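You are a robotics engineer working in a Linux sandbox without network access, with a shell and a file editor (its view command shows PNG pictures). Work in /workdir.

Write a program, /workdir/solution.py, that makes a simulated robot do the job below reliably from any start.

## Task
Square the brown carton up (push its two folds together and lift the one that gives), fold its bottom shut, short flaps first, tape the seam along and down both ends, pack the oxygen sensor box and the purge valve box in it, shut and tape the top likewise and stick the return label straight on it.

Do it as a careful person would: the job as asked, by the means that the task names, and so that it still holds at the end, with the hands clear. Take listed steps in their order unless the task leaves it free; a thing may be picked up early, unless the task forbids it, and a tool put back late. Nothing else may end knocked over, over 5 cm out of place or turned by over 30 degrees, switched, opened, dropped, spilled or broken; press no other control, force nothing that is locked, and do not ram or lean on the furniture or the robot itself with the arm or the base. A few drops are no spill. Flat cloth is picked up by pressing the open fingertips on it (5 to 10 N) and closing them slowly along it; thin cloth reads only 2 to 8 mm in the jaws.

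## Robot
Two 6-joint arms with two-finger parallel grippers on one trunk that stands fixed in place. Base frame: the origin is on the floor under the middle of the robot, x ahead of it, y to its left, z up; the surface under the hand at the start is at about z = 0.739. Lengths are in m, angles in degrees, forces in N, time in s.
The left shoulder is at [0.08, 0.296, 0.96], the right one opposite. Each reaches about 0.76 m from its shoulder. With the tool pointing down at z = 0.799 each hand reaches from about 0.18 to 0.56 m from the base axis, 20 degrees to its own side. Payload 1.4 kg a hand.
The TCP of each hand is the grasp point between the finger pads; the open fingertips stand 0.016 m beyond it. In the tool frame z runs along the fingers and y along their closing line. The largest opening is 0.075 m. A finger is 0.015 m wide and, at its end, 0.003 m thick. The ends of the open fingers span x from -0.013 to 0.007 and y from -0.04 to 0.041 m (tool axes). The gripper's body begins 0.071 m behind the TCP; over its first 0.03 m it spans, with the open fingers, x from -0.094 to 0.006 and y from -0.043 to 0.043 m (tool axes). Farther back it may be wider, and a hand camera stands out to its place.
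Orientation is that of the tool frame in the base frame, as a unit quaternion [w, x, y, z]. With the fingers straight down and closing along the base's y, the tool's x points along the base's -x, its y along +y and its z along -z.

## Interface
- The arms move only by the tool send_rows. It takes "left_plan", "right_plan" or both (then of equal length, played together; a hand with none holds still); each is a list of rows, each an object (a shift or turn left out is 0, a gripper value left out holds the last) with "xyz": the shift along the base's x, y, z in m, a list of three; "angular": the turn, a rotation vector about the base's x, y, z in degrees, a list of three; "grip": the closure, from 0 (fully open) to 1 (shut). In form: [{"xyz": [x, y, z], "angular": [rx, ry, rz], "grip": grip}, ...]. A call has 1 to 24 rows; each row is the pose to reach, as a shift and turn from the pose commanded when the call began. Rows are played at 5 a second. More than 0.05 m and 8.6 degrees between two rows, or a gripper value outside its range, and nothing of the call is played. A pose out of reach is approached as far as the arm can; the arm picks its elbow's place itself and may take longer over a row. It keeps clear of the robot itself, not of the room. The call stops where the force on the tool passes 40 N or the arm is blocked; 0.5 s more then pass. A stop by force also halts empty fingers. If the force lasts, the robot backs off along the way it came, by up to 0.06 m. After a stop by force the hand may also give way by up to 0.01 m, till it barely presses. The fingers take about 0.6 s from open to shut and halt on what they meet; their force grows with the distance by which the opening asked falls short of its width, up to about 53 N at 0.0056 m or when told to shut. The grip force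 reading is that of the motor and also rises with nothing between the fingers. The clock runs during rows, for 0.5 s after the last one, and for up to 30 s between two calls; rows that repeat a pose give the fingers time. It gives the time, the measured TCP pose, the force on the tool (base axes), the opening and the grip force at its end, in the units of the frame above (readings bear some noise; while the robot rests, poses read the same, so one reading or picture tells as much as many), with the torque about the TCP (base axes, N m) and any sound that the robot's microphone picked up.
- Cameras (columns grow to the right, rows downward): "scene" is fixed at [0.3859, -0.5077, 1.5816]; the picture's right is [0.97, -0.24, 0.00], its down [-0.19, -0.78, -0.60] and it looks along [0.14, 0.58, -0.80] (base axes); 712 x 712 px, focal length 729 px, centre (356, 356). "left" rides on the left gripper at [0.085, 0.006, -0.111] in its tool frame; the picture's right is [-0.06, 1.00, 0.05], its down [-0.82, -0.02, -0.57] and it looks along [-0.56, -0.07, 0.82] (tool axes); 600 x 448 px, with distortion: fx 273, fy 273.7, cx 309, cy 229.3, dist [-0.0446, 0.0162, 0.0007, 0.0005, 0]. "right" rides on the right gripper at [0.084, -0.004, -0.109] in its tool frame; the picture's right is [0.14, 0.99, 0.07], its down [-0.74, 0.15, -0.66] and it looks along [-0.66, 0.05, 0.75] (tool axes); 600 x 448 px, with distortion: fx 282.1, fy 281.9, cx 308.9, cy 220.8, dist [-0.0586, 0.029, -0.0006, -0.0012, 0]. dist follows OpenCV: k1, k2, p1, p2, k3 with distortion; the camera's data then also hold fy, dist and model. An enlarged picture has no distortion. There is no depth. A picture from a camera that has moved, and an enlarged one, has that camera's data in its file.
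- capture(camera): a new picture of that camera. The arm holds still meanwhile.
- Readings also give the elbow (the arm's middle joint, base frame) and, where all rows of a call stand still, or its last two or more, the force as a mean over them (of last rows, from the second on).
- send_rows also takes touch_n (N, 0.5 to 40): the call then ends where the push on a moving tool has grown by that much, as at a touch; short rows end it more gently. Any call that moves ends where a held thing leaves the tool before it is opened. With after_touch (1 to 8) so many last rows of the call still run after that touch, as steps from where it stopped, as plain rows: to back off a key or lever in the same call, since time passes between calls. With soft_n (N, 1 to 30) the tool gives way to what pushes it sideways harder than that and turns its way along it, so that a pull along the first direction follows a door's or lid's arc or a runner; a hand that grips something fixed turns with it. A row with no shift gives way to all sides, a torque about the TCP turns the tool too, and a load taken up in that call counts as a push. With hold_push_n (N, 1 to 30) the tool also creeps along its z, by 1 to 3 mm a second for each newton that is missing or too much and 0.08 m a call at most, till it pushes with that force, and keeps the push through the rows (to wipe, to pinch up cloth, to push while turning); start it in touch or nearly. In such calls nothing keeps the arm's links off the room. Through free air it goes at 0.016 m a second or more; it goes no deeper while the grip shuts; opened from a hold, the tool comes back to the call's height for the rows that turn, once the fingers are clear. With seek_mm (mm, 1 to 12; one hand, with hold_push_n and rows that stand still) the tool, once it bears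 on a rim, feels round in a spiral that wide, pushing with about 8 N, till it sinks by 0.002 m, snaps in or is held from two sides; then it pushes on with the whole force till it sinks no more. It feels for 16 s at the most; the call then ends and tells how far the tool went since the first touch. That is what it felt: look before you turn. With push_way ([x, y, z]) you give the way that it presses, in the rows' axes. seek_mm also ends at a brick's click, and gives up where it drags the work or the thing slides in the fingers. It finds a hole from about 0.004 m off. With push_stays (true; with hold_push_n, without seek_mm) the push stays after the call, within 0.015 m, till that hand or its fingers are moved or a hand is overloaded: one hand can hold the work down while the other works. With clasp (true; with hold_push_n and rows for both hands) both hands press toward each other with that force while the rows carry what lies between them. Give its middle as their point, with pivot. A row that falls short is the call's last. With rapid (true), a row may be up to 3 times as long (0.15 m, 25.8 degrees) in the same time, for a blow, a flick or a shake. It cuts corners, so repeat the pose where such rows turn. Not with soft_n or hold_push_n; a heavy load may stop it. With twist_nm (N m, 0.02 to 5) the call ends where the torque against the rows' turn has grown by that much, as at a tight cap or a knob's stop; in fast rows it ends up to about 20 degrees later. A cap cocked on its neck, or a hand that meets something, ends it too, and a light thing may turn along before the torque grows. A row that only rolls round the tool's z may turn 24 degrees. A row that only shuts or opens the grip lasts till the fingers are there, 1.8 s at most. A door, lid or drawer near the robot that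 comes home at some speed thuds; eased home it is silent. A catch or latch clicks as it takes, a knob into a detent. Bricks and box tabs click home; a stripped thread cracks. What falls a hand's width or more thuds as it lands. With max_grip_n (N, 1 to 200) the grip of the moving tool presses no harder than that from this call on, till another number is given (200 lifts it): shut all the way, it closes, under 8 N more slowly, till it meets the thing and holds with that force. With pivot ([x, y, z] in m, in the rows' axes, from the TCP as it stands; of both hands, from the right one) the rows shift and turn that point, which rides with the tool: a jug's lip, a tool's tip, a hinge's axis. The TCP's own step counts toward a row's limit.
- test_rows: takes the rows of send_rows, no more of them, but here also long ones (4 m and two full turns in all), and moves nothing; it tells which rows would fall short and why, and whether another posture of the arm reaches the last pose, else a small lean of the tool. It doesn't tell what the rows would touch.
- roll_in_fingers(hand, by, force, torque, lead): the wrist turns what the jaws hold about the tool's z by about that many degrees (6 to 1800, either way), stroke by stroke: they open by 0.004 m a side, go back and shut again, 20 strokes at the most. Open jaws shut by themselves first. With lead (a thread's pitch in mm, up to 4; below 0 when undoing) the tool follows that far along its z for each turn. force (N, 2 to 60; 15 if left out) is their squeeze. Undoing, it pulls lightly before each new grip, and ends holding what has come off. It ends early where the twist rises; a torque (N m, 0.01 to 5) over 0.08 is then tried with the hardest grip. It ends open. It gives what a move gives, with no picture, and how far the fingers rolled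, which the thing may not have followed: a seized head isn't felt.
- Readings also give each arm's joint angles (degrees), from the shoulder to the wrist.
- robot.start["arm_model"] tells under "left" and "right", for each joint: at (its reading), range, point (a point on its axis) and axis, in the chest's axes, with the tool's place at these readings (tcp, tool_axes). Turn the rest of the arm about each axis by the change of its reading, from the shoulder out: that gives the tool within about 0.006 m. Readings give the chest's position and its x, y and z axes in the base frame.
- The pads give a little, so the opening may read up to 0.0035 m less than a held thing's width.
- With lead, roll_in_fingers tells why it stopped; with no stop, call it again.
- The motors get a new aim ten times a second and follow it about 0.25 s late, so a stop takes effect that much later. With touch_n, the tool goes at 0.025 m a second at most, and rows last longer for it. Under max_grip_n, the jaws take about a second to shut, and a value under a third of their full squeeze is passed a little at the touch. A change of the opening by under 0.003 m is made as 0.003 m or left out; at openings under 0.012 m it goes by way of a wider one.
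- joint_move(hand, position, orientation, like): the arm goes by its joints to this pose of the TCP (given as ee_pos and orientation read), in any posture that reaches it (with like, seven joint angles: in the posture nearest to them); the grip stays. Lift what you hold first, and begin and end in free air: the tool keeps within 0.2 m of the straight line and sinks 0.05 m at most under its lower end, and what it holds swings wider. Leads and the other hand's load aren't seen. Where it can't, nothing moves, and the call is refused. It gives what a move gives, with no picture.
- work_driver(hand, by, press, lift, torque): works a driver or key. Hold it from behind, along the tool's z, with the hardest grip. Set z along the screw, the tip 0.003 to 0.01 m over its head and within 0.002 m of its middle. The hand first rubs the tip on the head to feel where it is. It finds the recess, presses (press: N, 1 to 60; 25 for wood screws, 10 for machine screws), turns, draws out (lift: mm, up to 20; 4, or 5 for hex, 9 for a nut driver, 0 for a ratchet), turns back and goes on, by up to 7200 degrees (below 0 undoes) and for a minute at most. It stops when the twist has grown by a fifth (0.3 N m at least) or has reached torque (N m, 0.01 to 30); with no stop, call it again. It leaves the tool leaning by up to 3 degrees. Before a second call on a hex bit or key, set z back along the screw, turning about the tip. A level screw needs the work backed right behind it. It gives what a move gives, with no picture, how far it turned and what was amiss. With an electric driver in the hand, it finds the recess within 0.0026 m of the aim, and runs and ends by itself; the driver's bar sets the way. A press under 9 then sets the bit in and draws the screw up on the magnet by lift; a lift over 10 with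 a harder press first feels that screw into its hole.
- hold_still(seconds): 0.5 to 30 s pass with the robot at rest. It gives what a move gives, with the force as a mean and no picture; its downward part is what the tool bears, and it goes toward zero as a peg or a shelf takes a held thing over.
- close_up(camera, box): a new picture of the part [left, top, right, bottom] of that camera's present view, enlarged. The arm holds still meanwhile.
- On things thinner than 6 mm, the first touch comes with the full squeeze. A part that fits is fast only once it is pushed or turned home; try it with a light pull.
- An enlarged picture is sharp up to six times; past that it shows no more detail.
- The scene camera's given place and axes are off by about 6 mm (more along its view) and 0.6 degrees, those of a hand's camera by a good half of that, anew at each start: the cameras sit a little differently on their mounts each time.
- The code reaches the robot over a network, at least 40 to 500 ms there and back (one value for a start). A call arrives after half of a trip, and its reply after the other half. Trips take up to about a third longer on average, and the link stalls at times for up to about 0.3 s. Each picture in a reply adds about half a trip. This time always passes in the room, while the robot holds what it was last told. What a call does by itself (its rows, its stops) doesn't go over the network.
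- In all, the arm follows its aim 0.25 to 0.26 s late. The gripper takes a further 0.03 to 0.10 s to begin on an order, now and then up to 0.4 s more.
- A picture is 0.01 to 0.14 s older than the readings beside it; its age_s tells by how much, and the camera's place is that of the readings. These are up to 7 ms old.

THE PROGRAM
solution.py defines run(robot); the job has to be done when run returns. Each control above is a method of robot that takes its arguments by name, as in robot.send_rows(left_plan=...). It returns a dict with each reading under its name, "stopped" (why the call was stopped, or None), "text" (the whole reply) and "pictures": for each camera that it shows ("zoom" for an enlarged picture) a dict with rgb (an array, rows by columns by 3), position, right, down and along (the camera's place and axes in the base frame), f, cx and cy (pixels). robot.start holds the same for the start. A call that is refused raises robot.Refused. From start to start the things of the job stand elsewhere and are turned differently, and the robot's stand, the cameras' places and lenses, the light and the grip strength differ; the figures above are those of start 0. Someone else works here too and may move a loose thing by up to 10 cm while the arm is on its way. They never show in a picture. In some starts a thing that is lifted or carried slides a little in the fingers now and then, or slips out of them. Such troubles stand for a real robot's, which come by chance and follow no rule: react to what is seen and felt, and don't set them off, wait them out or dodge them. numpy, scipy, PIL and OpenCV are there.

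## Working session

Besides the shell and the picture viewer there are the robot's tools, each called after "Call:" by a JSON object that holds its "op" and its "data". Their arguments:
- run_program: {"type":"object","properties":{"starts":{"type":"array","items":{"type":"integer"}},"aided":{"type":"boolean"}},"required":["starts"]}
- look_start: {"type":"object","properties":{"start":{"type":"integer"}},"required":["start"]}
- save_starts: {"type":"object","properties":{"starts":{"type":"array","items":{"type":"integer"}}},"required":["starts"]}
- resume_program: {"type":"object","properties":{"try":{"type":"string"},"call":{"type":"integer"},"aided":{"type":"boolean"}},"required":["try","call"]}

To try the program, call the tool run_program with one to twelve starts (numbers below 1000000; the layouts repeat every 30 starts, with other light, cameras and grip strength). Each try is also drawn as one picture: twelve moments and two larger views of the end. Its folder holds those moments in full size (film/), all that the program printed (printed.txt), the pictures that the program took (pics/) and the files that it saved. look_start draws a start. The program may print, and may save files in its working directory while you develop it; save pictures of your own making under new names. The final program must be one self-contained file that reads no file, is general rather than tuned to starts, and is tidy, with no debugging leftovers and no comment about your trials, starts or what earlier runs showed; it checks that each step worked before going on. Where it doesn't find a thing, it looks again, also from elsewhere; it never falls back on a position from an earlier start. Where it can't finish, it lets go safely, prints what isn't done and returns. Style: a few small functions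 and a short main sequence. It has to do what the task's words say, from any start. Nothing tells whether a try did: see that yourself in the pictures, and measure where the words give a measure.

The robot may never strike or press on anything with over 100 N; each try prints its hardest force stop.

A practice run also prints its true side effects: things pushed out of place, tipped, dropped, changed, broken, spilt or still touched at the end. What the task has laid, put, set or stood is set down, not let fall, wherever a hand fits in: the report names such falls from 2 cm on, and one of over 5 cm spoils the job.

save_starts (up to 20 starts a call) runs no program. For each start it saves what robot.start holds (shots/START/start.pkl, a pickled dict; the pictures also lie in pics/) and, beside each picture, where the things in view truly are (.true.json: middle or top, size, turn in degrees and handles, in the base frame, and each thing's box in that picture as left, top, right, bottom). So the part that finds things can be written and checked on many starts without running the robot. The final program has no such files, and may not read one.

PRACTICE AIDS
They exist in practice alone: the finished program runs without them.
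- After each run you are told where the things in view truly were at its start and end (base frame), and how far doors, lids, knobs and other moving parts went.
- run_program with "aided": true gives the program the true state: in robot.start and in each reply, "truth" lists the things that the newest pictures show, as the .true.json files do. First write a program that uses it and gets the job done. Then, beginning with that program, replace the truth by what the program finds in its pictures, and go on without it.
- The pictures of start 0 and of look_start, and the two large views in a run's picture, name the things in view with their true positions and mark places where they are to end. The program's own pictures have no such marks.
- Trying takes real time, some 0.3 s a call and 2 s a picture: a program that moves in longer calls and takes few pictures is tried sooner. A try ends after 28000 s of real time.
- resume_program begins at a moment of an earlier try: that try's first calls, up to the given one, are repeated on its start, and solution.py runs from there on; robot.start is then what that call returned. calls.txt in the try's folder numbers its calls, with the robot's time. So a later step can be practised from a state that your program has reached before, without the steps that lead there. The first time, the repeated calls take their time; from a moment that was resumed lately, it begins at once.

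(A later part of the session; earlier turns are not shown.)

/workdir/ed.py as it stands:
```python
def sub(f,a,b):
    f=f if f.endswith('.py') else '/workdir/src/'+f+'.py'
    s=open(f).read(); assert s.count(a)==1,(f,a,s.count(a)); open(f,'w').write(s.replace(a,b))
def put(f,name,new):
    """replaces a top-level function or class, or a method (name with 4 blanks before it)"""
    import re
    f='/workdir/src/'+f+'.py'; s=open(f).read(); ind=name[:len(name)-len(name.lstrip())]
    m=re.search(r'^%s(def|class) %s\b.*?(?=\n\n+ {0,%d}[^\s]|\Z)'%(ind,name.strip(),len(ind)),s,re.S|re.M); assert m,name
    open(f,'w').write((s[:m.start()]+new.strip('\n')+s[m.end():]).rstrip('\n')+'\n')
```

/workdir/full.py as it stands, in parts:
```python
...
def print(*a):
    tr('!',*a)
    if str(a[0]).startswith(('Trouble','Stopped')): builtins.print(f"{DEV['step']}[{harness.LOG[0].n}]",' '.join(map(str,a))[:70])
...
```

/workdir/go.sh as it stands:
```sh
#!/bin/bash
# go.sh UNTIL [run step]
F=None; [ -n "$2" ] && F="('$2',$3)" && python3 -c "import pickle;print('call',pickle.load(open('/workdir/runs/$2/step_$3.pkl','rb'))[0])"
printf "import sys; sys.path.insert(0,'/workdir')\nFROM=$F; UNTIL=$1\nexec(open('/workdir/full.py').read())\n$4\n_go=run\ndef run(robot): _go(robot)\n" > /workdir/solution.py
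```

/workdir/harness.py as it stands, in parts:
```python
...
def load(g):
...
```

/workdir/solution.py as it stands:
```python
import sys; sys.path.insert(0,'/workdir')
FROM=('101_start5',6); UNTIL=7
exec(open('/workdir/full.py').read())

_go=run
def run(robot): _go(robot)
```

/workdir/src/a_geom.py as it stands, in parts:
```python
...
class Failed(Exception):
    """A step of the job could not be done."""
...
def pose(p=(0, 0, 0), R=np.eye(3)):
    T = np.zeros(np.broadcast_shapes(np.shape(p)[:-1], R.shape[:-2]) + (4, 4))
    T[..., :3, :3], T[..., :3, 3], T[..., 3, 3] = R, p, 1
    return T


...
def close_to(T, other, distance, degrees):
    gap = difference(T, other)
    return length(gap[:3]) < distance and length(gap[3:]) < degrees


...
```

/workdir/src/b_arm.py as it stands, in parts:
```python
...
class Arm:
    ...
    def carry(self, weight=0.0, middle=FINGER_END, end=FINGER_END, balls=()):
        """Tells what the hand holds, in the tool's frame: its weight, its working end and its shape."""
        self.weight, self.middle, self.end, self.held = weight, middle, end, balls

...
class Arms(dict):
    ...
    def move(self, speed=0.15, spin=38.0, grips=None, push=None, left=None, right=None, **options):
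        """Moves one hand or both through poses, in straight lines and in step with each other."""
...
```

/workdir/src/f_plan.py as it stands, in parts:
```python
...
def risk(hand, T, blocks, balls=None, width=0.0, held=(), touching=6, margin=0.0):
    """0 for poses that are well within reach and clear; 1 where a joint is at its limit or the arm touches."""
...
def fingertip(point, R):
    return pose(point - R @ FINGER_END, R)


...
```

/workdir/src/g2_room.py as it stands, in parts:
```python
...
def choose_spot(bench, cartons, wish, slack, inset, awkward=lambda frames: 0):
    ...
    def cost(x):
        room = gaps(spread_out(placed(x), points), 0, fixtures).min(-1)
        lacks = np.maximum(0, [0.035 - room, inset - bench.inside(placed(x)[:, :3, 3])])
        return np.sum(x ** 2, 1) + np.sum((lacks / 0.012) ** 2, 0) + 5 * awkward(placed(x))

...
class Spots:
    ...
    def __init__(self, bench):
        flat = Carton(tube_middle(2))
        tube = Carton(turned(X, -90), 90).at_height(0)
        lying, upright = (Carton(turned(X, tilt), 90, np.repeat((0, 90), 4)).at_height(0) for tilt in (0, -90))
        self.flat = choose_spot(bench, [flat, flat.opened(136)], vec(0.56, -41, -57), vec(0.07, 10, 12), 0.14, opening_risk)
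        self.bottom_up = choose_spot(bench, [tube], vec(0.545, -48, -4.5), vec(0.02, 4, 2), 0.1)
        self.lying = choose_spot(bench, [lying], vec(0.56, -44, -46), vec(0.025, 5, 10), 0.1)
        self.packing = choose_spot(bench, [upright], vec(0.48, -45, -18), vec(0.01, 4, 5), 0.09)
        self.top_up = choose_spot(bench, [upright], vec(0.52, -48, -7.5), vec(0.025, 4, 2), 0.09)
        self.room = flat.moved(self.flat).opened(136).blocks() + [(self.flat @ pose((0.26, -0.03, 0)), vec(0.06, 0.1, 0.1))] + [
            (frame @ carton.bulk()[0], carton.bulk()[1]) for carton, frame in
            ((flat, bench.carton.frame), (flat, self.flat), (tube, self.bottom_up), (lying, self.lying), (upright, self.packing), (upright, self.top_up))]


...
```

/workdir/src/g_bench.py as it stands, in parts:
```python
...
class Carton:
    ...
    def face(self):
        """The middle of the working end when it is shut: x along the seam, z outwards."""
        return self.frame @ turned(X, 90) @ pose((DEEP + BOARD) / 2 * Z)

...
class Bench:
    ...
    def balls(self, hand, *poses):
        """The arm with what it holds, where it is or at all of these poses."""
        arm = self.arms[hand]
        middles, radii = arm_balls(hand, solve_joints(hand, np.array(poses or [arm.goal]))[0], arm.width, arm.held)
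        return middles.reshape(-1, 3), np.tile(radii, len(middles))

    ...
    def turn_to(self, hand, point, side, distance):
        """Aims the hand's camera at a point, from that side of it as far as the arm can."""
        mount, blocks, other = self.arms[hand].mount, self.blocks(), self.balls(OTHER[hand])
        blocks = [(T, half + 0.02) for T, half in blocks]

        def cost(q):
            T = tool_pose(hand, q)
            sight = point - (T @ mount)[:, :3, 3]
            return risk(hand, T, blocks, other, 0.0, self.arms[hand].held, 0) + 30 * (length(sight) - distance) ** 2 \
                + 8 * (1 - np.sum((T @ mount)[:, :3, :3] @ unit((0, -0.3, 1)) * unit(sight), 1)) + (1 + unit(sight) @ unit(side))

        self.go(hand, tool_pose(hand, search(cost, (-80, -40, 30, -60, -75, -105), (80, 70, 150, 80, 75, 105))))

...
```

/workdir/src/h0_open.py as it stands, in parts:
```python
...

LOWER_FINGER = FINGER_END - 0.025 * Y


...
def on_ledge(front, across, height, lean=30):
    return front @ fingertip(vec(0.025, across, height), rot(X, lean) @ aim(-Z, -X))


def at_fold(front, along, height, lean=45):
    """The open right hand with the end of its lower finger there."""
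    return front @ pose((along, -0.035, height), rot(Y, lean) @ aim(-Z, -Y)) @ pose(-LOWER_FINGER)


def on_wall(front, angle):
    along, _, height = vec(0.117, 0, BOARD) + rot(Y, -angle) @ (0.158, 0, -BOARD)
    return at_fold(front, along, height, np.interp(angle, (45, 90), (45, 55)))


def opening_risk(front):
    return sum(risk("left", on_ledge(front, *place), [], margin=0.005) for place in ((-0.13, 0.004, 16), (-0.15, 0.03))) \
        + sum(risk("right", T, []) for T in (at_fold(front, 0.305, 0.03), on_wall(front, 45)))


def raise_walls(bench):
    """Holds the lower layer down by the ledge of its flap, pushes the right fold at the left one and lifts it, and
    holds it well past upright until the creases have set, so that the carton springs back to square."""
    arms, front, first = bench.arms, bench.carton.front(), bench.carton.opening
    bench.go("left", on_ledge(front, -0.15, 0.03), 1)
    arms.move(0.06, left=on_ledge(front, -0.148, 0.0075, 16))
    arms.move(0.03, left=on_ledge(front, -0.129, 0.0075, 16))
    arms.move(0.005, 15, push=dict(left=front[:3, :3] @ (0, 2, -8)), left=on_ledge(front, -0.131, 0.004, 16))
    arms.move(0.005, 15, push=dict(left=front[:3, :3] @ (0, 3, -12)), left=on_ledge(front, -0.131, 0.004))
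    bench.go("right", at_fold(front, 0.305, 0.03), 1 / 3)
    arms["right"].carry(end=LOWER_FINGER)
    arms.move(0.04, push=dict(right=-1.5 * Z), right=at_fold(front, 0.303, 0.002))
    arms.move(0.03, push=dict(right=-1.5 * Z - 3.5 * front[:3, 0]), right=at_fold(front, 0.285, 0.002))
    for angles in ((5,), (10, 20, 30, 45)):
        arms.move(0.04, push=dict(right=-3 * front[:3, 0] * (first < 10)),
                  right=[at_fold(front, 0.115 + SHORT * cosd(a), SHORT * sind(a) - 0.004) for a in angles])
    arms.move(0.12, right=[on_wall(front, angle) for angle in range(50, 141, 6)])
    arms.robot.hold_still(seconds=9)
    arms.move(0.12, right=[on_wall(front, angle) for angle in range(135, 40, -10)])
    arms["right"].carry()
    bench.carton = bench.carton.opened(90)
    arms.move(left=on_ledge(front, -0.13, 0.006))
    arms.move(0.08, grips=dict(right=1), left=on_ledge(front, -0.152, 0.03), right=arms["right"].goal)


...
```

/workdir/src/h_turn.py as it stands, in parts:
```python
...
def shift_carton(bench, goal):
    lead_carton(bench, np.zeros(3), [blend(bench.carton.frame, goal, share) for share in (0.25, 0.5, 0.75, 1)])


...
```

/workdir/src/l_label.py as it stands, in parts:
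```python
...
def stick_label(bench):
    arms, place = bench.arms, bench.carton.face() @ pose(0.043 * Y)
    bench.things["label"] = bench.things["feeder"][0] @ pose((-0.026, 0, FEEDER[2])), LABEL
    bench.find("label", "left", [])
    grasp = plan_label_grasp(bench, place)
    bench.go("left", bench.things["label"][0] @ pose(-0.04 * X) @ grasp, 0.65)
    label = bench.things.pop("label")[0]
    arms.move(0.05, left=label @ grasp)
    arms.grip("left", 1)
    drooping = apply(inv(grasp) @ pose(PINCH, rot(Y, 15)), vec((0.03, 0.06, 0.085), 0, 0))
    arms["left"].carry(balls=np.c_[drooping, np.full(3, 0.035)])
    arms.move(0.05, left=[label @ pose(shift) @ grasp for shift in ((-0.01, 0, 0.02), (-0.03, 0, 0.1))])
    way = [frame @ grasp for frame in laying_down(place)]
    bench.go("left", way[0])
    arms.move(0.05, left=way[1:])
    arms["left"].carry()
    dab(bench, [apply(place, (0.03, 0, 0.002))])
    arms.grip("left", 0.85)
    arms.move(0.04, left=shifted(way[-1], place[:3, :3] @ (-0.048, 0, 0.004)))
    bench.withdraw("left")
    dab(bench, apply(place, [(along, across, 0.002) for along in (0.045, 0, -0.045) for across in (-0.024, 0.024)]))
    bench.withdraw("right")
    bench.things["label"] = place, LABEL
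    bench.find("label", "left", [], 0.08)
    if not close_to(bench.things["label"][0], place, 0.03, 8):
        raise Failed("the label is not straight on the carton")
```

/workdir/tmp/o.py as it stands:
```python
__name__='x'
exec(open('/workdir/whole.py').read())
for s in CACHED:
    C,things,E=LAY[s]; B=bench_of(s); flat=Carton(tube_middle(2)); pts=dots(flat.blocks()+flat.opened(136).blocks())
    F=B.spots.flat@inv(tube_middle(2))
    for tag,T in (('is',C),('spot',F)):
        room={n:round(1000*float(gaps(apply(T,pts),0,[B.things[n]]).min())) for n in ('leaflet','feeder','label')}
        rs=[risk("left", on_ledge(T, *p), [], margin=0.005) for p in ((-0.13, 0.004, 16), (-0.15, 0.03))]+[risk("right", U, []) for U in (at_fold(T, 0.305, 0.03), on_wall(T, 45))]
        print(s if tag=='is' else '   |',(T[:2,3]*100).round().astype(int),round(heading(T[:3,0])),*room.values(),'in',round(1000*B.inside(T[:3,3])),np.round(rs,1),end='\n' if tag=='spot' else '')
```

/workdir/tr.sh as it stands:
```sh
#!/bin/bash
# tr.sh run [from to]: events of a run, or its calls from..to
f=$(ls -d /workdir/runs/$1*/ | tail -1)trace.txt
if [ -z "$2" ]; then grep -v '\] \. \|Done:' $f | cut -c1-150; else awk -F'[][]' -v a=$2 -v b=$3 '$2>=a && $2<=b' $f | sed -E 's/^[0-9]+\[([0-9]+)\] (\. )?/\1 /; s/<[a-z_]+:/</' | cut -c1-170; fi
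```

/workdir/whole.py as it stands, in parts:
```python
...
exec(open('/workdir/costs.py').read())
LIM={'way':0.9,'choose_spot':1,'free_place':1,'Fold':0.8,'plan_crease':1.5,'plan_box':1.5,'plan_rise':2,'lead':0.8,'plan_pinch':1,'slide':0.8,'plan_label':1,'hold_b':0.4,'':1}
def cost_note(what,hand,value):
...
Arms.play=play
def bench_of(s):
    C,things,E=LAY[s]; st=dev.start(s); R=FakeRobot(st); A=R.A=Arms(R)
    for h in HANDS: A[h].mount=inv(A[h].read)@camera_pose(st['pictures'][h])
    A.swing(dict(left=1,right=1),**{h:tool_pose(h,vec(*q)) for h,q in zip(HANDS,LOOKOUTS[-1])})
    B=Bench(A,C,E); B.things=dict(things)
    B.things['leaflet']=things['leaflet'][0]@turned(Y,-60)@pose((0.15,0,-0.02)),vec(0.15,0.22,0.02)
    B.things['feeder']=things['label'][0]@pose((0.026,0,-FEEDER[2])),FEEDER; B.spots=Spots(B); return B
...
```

View /workdir/tmp/v.png

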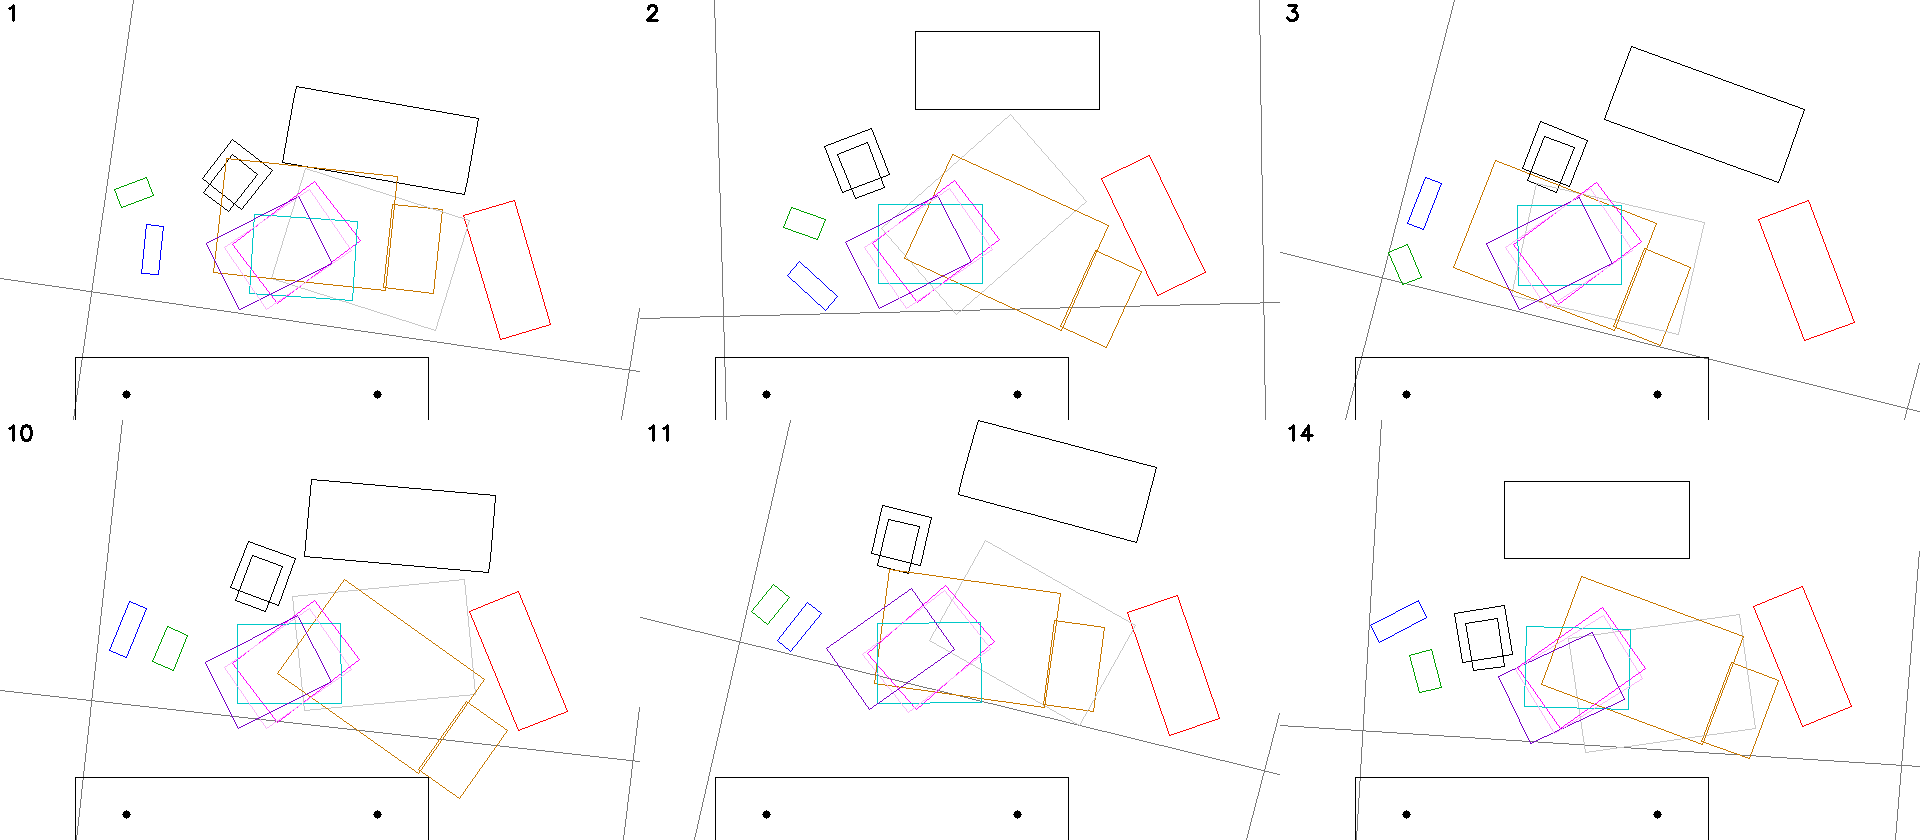

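```bash
cd /workdir && python3 - <<'EOF'
from ed import *
sub('g2_room','np.sum((lacks / 0.012) ** 2, 0)','np.sum((lacks / 0.015) ** 4, 0)')
sub('h0_open','''    return front @ fingertip(vec(0.025, across, height), rot(X, lean) @ aim(-Z, -X))''',
'''    """The shut left hand with the corner of its fingers there."""
    return front @ fingertip(vec(0.018, across, height), rot(X, lean) @ rot(Y, -SWING) @ aim(-Z, -X)) @ pose(-0.007 * X)''')
sub('h0_open','LOWER_FINGER = FINGER_END - 0.025 * Y','LOWER_FINGER = FINGER_END - 0.025 * Y\nSWING = 15')
sub('g2_room','vec(0.56, -41, -57), vec(0.07, 10, 12)','vec(0.59, -50, -60), vec(0.07, 10, 12)')
EOF
python3 tmp/o.py; sed -i 's/^SWING = 15/SWING = 25/' src/h0_open.py; python3 tmp/o.py | cut -d'|' -f2; ./tr.sh 101_start3 | grep -n "^2" | head -30
```

```text
0 [46  1] -91 118 -1 15 in 180 [0. 0. 0. 0.]   | [ 45 -15] -109 112 122 133 in 159 [0. 0. 0. 0.]
1 [ 43 -20] -107 6 1 21 in 208 [0.  0.8 0.  0. ]   | [ 43 -22] -104 13 13 24 in 208 [0.  1.4 0.  0. ]
2 [ 43 -15] -49 20 85 83 in 173 [ 46.4  67.6 111.8  61.1]   | [ 44 -20] -113 116 30 29 in 184 [0. 0. 0. 0.]
3 [ 40 -10] -103 150 13 39 in 172 [0.  4.5 0.  0. ]   | [ 43 -28] -125 73 26 36 in 239 [0. 0. 0. 0.]
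4 [41 -5] -48 36 102 111 in 131 [ 0.8 15.7 72.4 37.3]   | [ 45 -15] -109 46 84 96 in 163 [0. 0. 0. 0.]
5 [ 52 -11] -85 73 23 41 in 220 [ 0.   0.  13.6 10.4]   | [ 45 -15] -109 128 96 111 in 154 [0. 0. 0. 0.]
7 [ 48 -21] -68 61 36 35 in 171 [47.5 49.5 88.6 49.5]   | [ 44 -20] -116 142 29 45 in 136 [0. 0. 0. 0.]
8 [ 38 -15] -91 156 10 21 in 100 [0.4 8.8 0.1 0.1]   | [ 43 -27] -121 113 25 38 in 167 [0. 0. 0. 0.]
9 [ 53 -24] -83 76 17 33 in 211 [44.7 33.9 75.7 44.2]   | [ 46 -20] -111 144 30 41 in 136 [0. 0. 0. 0.]
10 [ 46 -23] -84 25 -6 3 in 192 [24.  17.7 24.2 19.4]   | [ 43 -26] -120 53 25 37 in 171 [0. 0. 0. 0.]
11 [ 53 -26] -119 89 22 29 in 209 [8.9 0.  0.  0. ]   | [ 49 -11] -95 150 25 33 in 129 [0. 0. 0. 0.]
14 [ 36 -23] -82 150 43 55 in 141 [18.9 22.3 17.6  6. ]   | [ 45 -21] -110 54 27 31 in 225 [0. 0. 0. 0.]
15 [ 42 -15] -103 101 41 52 in 135 [0. 2. 0. 0.]   | [ 45 -14] -107 66 40 50 in 163 [0. 0. 0. 0.]
16 [ 41 -11] -79 81 28 21 in 166 [ 0.   1.7 10.2  3.5]   | [ 44 -18] -115 27 82 81 in 182 [0. 0. 0. 0.]
18 [ 41 -14] -95 153 40 22 in 148 [0.  3.4 0.  0. ]   | [ 44 -18] -112 119 35 33 in 184 [0. 0. 0. 0.]
 [ 44 -15] -110 120 126 136 in 149 [0. 0. 0. 0.]
 [ 42 -21] -110 16 18 31 in 194 [0.  0.9 0.  0. ]
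 [ 43 -19] -113 130 31 31 in 169 [0. 0. 0. 0.]
 [ 42 -28] -123 81 26 38 in 234 [0. 0. 0. 0.]
 [ 44 -15] -109 55 89 101 in 151 [0. 0. 0. 0.]
 [ 44 -15] -110 134 96 112 in 148 [0. 0. 0. 0.]
 [ 44 -20] -113 147 28 45 in 134 [0. 0. 0. 0.]
 [ 42 -28] -120 119 27 42 in 164 [0. 0. 0. 0.]
 [ 46 -20] -111 144 30 41 in 136 [0. 0. 0. 0.]
 [ 42 -25] -119 60 25 38 in 164 [0. 0. 0. 0.]
 [ 46 -24] -116 168 29 42 in 134 [0. 0. 0. 0.]
 [ 44 -21] -112 61 28 32 in 214 [0. 0. 0. 0.]
 [ 44 -15] -111 71 51 59 in 151 [0. 0. 0. 0.]
 [ 43 -16] -111 30 67 68 in 181 [0. 0. 0. 0.]
 [ 44 -17] -112 127 34 30 in 176 [0. 0. 0. 0.]
14:2[57] STEP squaring the carton up
15:2[62] seen 0.93 off 0 0 0, 0 0 0 op 2 fl 0 0 0 0 / 2 fl 0 0 0 0
16:2[62] cost slide_carton left 2/4 spare 32 fing-things 1 0.78
17:2[62] cost slide_carton right 3/4 spare 21 body-table 3 body-things -9 fing-arm -12 6.70
18:2[76] seen 0.97 off -1 0 1, 0 0 0 op 2 fl 0 0 0 0 / 2 fl 0 0 0 0
19:2[76] cost slide_carton left 1/4 spare 38 fing-things -7 5.00
20:2[91] seen 0.98 off -1 1 1, 0 0 0 op 2 fl 0 0 0 0 / 2 fl 0 0 0 0
21:2[121] ! Trouble: the carton is not to be seen
22:2[145] ! Trouble: the carton is not to be seen
23:2[166] ! Trouble: the carton is not to be seen
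24:2[187] ! Trouble: the carton is not to be seen
25:2[208] ! Trouble: the carton is not to be seen
26:2[216] ! Stopped: a step went wrong five times. Not done: squaring the carton up, standing it on its end, folding the bottom's short flaps, shutting a
```

```bash
cd /workdir && sed -i 's/^SWING = 25/SWING = 15/' src/h0_open.py && cat lg.py | head -20; for r in 101_start3 101_start0 101_start1 101_start2 101_start5; do echo $r; grep "raise_walls" runs/$r/trace.txt | head -12 | awk -F'|' '{split($1,a," "); split($2,b,";"); if (a[3] ~ /:(5[5-9]|6[1-5])/) print a[1],substr(a[3],1,14),a[5],a[6],a[7],a[10],a[12],"|",b[1],"|",b[2]}'; done
```

```text
import sys
exec(open('/workdir/off.py').read())
run=sys.argv[1]; run=int(run) if run.isdigit() else run
a,b=int(sys.argv[2]),int(sys.argv[3])
for l in harness.readlog(run):
    r=l['reply']
    if a<=l['n']<=b and 'left_ee_pos' in r:
        tips=[]
        for h in HANDS:
            arm=Arm.__new__(Arm); arm.__dict__.update(l['arms'][h]); arm.note(r); p=apply(arm.at(),arm.end); tips.append((p,((p-apply(arm.goal,arm.end))*1000).round().astype(int),arm.force.round().astype(int),round(arm.width,3)))
        print(l['n'],l['name'][:4],r.get('t'),*tips[0],'|',*tips[1],'d %.3f'%length(tips[0][0]-tips[1][0]),[ (k,v) for k,v in r.items() if not k.startswith(('left','right','chest','t','pic','stop'))] or '')
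101_start3
2[93] raise_walls:55 -1 1 1, 0 2 |  0 -2 1 F -2 1 1  |  0 0 -1 F 3 0 0 
2[94] raise_walls:56 0 0 1, 0 2 |  -2 0 -1 F -3 2 1  |  0 0 -1 F 2 0 1 
2[95] raise_walls:57 0 0 1, 0 2 |  -4 -1 -5 F -2 1 8  |  0 0 -1 F 2 0 -1 
2[96] raise_walls:58 0 0 1, 0 2 |  -6 0 -7 F 1 0 5  |  0 0 -1 F 2 0 -1 
2[97] go:125<raise_w 0 0 1, 0 2 |  -6 0 -7 F 2 1 6  |  -1 0 0 F 0 0 2 
2[98] raise_walls:61 0 0 1, 0 2 |  -6 0 -7 F 3 0 5  |  -5 -1 -1 F -1 -3 6 
2[99] raise_walls:62 2 6 1, 0 2 |  -6 0 -7 F 0 0 6  |  1 3 1 F -2 -2 1 
2[100] raise_walls:64 4 9 6, 0 2 |  -6 0 -7 F 1 0 7  |  5 4 4 F 1 0 -3 
2[101] raise_walls:64 16 49 59, 0 2 |  -6 0 -7 F 0 1 6  |  2 6 4 F 0 -1 -2 thud
101_start0
2[67] raise_walls:55 0 1 0, 0 2 |  0 -1 1 F -2 3 0  |  0 0 -1 F 1 -2 -1 
2[68] raise_walls:56 1 0 0, -1 2 |  -2 0 0 F -3 4 1  |  0 0 -1 F 1 -2 -1 
2[69] raise_walls:57 1 0 0, -1 2 |  0 2 -1 F 0 -3 10  |  0 0 -1 F 2 -2 0 
2[70] raise_walls:58 1 0 0, -1 2 |  1 2 -1 F -1 -3 10  |  0 0 -1 F 2 -2 -1 
2[71] go:125<raise_w 1 0 0, -1 2 |  1 2 -1 F -2 -2 11  |  0 0 0 F -4 1 -1 
2[72] raise_walls:61 1 0 0, -1 2 |  1 2 -1 F 0 -1 10  |  -1 0 -3 F 0 -2 4 
2[73] raise_walls:62 3 2 0, 0 2 |  1 3 -1 F -1 0 9  |  -2 2 -3 F 0 -4 -1 
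2[74] raise_walls:64 3 2 5, 0 6 |  1 3 -1 F 0 -1 10  |  -1 2 -2 F 2 -5 -3 
2[75] raise_walls:64 8 28 58, 0 45 |  2 3 -1 F -1 -1 10  |  1 2 -2 F 0 -1 -2 
101_start1
2[101] raise_walls:55 0 2 -1, 0 2 |  0 -1 2 F -2 5 1  |  -1 -1 0 F 1 -1 -1 
2[102] raise_walls:56 1 1 -1, -1 2 |  -2 1 -1 F 0 2 0  |  -1 -1 0 F 2 0 -1 
2[103] raise_walls:57 1 1 -1, -1 2 |  1 0 -2 F -1 0 11  |  -1 -1 0 F 1 0 0 
2[104] raise_walls:58 1 1 -1, -1 2 |  1 0 -2 F -1 -2 12  |  -1 -1 0 F 2 -1 -1 
2[105] go:125<raise_w 1 1 -1, -1 2 |  1 0 -2 F -1 -1 10  |  0 0 1 F -1 1 2 
2[106] raise_walls:61 1 1 -1, -1 2 |  1 0 -2 F 0 0 8  |  -3 1 -2 F -1 0 3 
2[107] raise_walls:62 2 2 -1, 0 2 |  1 0 -2 F -1 -2 8  |  0 4 -1 F 1 -4 0 
2[108] raise_walls:64 2 2 5, 0 6 |  1 0 -2 F -1 0 9  |  0 4 0 F 0 -4 -2 
2[109] raise_walls:64 10 24 57, -1 45 |  1 0 -2 F 0 -1 9  |  -3 2 -2 F 0 -2 -2 
101_start2
2[86] raise_walls:55 -1 1 0, 0 2 |  0 -2 2 F 0 -4 0  |  1 -1 0 F 0 0 -2 
2[87] raise_walls:56 1 -1 0, -1 2 |  -2 1 1 F -5 9 1  |  1 0 0 F 0 0 -1 
2[88] raise_walls:57 2 -1 0, -1 2 |  0 1 -1 F -1 -2 8  |  1 0 0 F 0 0 -1 
2[89] raise_walls:58 2 -1 0, -1 2 |  1 1 -1 F 0 -1 10  |  1 0 0 F 0 0 -1 
2[90] go:125<raise_w 2 -1 0, -1 2 |  1 1 -1 F -1 0 10  |  0 0 0 F -1 2 1 
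2[91] raise_walls:61 2 -1 0, -1 2 |  1 2 -1 F -1 -2 10  |  -2 0 -4 F -1 1 1 
2[92] raise_walls:62 3 1 0, 0 2 |  2 2 -1 F 0 -2 9  |  -1 -1 -4 F 0 -6 -3 
2[93] raise_walls:64 4 2 5, 0 6 |  2 3 -1 F 0 -1 9  |  1 0 -3 F 0 -5 -3 
2[94] raise_walls:64 14 26 59, 0 46 |  2 3 -2 F 0 0 9  |  2 0 -2 F 1 -4 -2 
101_start5
2[68] raise_walls:55 0 -1 1, 0 2 |  1 -2 2 F 0 1 1  |  -1 -1 -1 F 2 -1 -1 
2[69] raise_walls:56 2 -2 1, 0 2 |  -2 0 0 F -4 6 2  |  -1 -1 -1 F 1 -2 0 
2[70] raise_walls:57 2 -2 1, -1 2 |  1 1 -2 F -1 -2 10  |  -1 -1 -1 F 0 -2 0 
2[71] raise_walls:58 2 -2 1, -1 2 |  1 1 -2 F -2 -2 12  |  -1 -1 -1 F 1 -1 -1 
2[72] go:125<raise_w 2 -2 1, -1 2 |  1 1 -2 F -1 -2 10  |  1 0 2 F -2 2 1 
2[73] raise_walls:61 2 -2 1, -1 2 |  1 1 -2 F 0 -2 9  |  0 -2 -1 F 0 -2 5 
2[74] raise_walls:62 3 -1 2, 0 3 |  1 2 -2 F -1 -3 10  |  -2 0 -1 F 2 -5 -1 
2[75] raise_walls:64 3 -1 6, 0 6 |  1 2 -2 F 0 -2 10  |  -2 3 -3 F 0 -2 -1 
2[76] raise_walls:64 6 24 59, 0 46 |  2 2 -2 F 0 -2 9  |  -2 4 -5 F 1 -3 -3 
```

```bash
cd /workdir && python3 - <<'EOF'
from ed import *
sub('h0_open','\nSWING = 15','')
sub('h0_open','rot(Y, -SWING)','rot(Y, -15)')
put('h0_open','opening_risk','''
def opening_risk(front):
    return sum(risk("left", on_ledge(front, -0.135, 0.004, lean), [], margin=0.005) for lean in (16, 30)) \\
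        + sum(risk("right", T, []) for T in (at_fold(front, 0.305, 0.03), on_wall(front, 45)))


def hold_ledge(bench):
    """Presses the left fingertip on the strip by which the lower flap juts out; gives the table's height as it feels."""
    arms, front = bench.arms, bench.carton.front()
    bench.go("left", on_ledge(front, -0.152, 0.03, 16), 1)
    arms.move(0.04, push=dict(left=-6 * Z), left=on_ledge(front, -0.152, 0, 16))
    front[2, 3] = arms["left"].tip()[2]
    arms.move(left=on_ledge(front, -0.15, 0.0085, 16))
    arms.move(0.03, left=on_ledge(front, -0.124, 0.0085, 16))
    arms.move(0.005, 15, push=dict(left=front[:3, :3] @ (0, 1, -8)), left=on_ledge(front, -0.124, 0.005, 16))
    arms.move(0.005, 15, push=dict(left=front[:3, :3] @ (0, 2, -12)), left=on_ledge(front, -0.124, 0.005))
    return front[2, 3]
''')
sub('h0_open','''    bench.go("left", on_ledge(front, -0.15, 0.03), 1)
    arms.move(0.06, left=on_ledge(front, -0.148, 0.0075, 16))
    arms.move(0.03, left=on_ledge(front, -0.129, 0.0075, 16))
    arms.move(0.005, 15, push=dict(left=front[:3, :3] @ (0, 2, -8)), left=on_ledge(front, -0.131, 0.004, 16))
    arms.move(0.005, 15, push=dict(left=front[:3, :3] @ (0, 3, -12)), left=on_ledge(front, -0.131, 0.004))
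    bench.go("right", at_fold(front, 0.305, 0.03), 1 / 3)
    arms["right"].carry(end=LOWER_FINGER)
''','''    arms["left"].carry(end=FINGER_CORNER)
    arms["right"].carry(end=LOWER_FINGER)
    table = hold_ledge(bench)
    bench.go("right", at_fold(front, 0.305, 0.03), 1 / 3)
''')
sub('h0_open','''    for angles in ((5,), (10, 20, 30, 45)):
''','''    for angles in ((5,), (10, 20, 30, 45)):
        print("ledge", round(1000 * (arms["left"].tip()[2] - table), 1))
        if arms["left"].tip()[2] < table + BOARD / 2:
            raise Failed("the finger is not on the flap")
''')
sub('h0_open','''    arms["right"].carry()
''','''    for arm in arms.values():
        arm.carry()
''')
sub('h0_open','''    arms.move(left=on_ledge(front, -0.13, 0.006))
    arms.move(0.08, grips=dict(right=1), left=on_ledge(front, -0.152, 0.03), right=arms["right"].goal)''',
'''    arms.move(left=on_ledge(front, -0.126, 0.006))
    arms.move(0.08, grips=dict(right=1), left=on_ledge(front, -0.145, 0.04), right=arms["right"].goal)''')
sub('h0_open','LOWER_FINGER = FINGER_END - 0.025 * Y','LOWER_FINGER, FINGER_CORNER = FINGER_END - 0.025 * Y, FINGER_END + 0.007 * X')
sub('h0_open','fingertip(vec(0.018, across, height), rot(X, lean) @ rot(Y, -15) @ aim(-Z, -X)) @ pose(-0.007 * X)','pose((0.022, across, height), rot(X, lean) @ rot(Y, -15) @ aim(-Z, -X)) @ pose(-FINGER_CORNER)')
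EOF
./go.sh 13; python3 whole.py 13 1 3 10
```

```text
ledge 5.0
ledge 5.0
1 choose_spot 7.6 #0 #1 #2 #3 #4 #5; hold_beside_seam 2.3 #6 #7; plan_box_grasp [-0.6  8.05 0.36 0.47 0.41] 1.7 #8 #9 #10; hold_beside_seam 0.9 #11 #12 22s 458 calls
ledge 5.0
ledge 5.0
3 choose_spot 2.9 #0 #1 #2; way<turn_to right 1/12 spare 22 elbow-arm -11 2.4; ARMS turn_to:156/go -11 #3; ARMS withdraw:143/go 1 #4 #5; hold_beside_seam 2.5 #6 #7; plan_box_grasp [-0.61 8.08 0.31 0.59 0.6 ] 1.6 #8; plan_box_grasp [ 0.79 -1.98 7.89 0.13 0.87] 1.9 #9 #10; hold_beside_seam 1.0 #11 #12 20s 449 calls
ledge 5.0
ledge 5.0
10 choose_spot 1.7 #0 #1 #2 #3 #4 #5; hold_beside_seam 2.9 #6 #7 #8 #9 #10; hold_beside_seam 1.3 #11 #12 20s 457 calls
```

```bash
cd /workdir && python3 - <<'EOF'
from ed import *
sub('g_bench','''        mount, blocks, other = self.arms[hand].mount, self.blocks(), self.balls(OTHER[hand])
        blocks = [(T, half + 0.02) for T, half in blocks]
''','''        mount, (middles, radii) = self.arms[hand].mount, self.balls(OTHER[hand])
        blocks, other = [(T, half + 0.02) for T, half in self.blocks()], (middles, radii + 0.03)
''')
sub('l_label','''    arms, place = bench.arms, bench.carton.face() @ pose(0.043 * Y)
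''','''    if not close_to(bench.carton.frame, bench.spots.top_up, 0.025, 15):
        shift_carton(bench, bench.spots.top_up)
    arms, place = bench.arms, bench.carton.face() @ pose(0.043 * Y)
''')
sub('whole.py',"'hold_b':0.4","'hold_b':3.2")
sub('whole.py',"'plan_box':1.5","'plan_box':2")
sub('whole.py',"def bench_of(s):","_pr=print\ndef print(*a,**k):\n    if a[:1]!=('ledge',): _pr(*a,**k)\ndef bench_of(s):")
EOF
(python3 whole.py 13 0 2 3 4 5 7 8 > tmp/w1.txt 2>&1 &) ; timeout 560 python3 whole.py 13 9 11 14 15 16 18 1 > tmp/w2.txt 2>&1; sleep 8; cat tmp/w1.txt tmp/w2.txt;  grep -h "seen" runs/101_start2/trace.txt | tail -12; python3 - <<'EOF'
import pickle,numpy as np
for r in ('101_start2','100_start4'):
  for k in (5,6,10,11):
    try:
        d=pickle.load(open(f'/workdir/runs/{r}/step_{k}.pkl','rb'))[1]; F=d['carton']['frame']; S=d['spots']['top_up' if k>7 else 'bottom_up']
        print(r,k,(F[:2,3]-S[:2,3]).round(3),np.degrees(np.arctan2(F[1,0],F[0,0])-np.arctan2(S[1,0],S[0,0])).round())
    except Exception as e: print(e)
EOF
```

```text
0 #0 #1 #2 #3 #4 #5 #6 #7 #8 #9 #10 #11 #12 21s 445 calls
2 #0 #1; way<reach_for right 18/19 spare 1 1.4 #2 #3 #4 #5 #6 #7 #8 #9 #10 #11 #12 21s 447 calls
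3 choose_spot 2.9 #0 #1 #2 #3 #4 #5 #6 #7 #8 #9 #10 #11 #12 21s 450 calls
4 #0 #1 #2 #3 #4 #5 #6 #7 #8 #9 #10 #11 #12 21s 445 calls
5 #0 #1 #2 #3 #4 #5 #6 #7 #8 #9 #10 #11 #12 21s 446 calls
7 choose_spot 1.4 #0 #1 #2 #3 #4 #5 #6 #7; plan_box_grasp [-0.63 8.31 9.71 0.13 0.34] 2.5 #8 #9 #10 #11 #12 21s 456 calls
8 choose_spot 2.5 #0 #1; way<reach_for right 18/19 spare 1 1.4; way<put_gun right 0/8 spare 2 1.2 #2 #3 #4 #5 #6 #7 #8 #9 #10 #11 #12 23s 455 calls
9 #0 #1 #2 #3 #4 #5 #6 #7 #8 #9; Fold left 8/9 spare 58 fing-things 0 1.1 #10 #11 #12 21s 460 calls
11 choose_spot 1.7; choose_spot 1.1; choose_spot 9.1; choose_spot 1.7 #0; free_place 4.5 #1 #2 #3 #4; plan_crease [ 0.49 -1.  -0.03] 1.5 #5 #6; way<turn_to right 0/19 spare 3 1.0 #7; plan_box_grasp [-0.86 10.88 -2.74 0.52 0.34] 2.3 #8 #9 #10 #11 #12 21s 463 calls
14 choose_spot 3.3 #0 #1; way<reach_for right 18/19 spare 1 1.4; way<put_gun right 0/8 spare 3 0.9 #2 #3 #4 #5 #6 #7 #8 #9; Fold left 8/9 spare 58 fing-things -1 1.3 #10 #11 #12 24s 459 calls
15 #0 #1 #2 #3 #4 #5 #6 #7 #8 #9 #10 #11 #12 20s 429 calls
16 #0 #1 #2 #3 #4; plan_crease [-0.47 0.57 0.02] 1.7 #5 #6 #7 #8 #9 #10 #11 #12 20s 446 calls
18 #0 #1 #2 #3 #4 #5 #6 #7 #8 #9 #10 #11 #12 22s 424 calls
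1 choose_spot 7.6 #0 #1 #2 #3 #4 #5 #6 #7 #8 #9 #10 #11 #12 22s 465 calls
9[410] seen 0.67 off -2 3 1, 0 0 0 op 91 fl 0 31 1 29 / 91 fl 0 32 0 29
9[439] seen 0.64 off -1 2 1, 0 0 0 op 91 fl 0 95 1 95 / 91 fl 0 96 0 92
10[460] seen 0.61 off -1 2 1, 0 0 0 op 91 fl 0 95 21 94 / 91 fl 0 92 20 92
10[476] seen 0.72 off -2 2 1, 0 0 0 op 91 fl 21 95 21 94 / 90 fl 20 96 20 88
10[549] seen 0.80 off -1 2 1, 0 0 0 op 91 fl 90 95 90 95 / 90 fl 88 90 88 90
11[616] seen 0.80 off -2 2 1, 0 0 0 op 91 fl 90 95 90 95 / 91 fl 90 90 90 90
11[678] seen 0.80 off -1 2 1, 0 0 0 op 91 fl 90 95 90 95 / 91 fl 90 90 90 90
11[731] ! Trouble: the return label is not to be seen
11[744] seen 0.80 off -1 2 1, 0 0 0 op 91 fl 90 95 90 95 / 91 fl 90 90 90 90
11[798] ! Trouble: the return label is not to be seen
11[817] seen 0.83 off -1 2 1, 0 0 0 op 91 fl 90 95 90 95 / 91 fl 90 90 90 90
11[871] ! Trouble: the return label is not to be seen
101_start2 5 [0.002 0.002] -0.0
101_start2 6 [ 0.003 -0.001] 0.0
101_start2 10 [ 0.    -0.001] -1.0
101_start2 11 [0.02  0.032] 3.0
[Errno 2] No such file or directory: '/workdir/runs/100_start4/step_5.pkl'
[Errno 2] No such file or directory: '/workdir/runs/100_start4/step_6.pkl'
100_start4 10 [0.003 0.001] -1.0
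100_start4 11 [0.043 0.051] 3.0
```

```bash
cd /workdir && grep "^10\[" runs/100_start4/trace.txt | awk -F'|' '{split($1,a," "); print a[1],substr(a[3],1,26),a[5],a[6],a[10]}' | awk '{k=$3" "$4" "$5; if(k!=p)print; p=k}' | tail -22; ./go.sh 13
```

```text
(no output)
```

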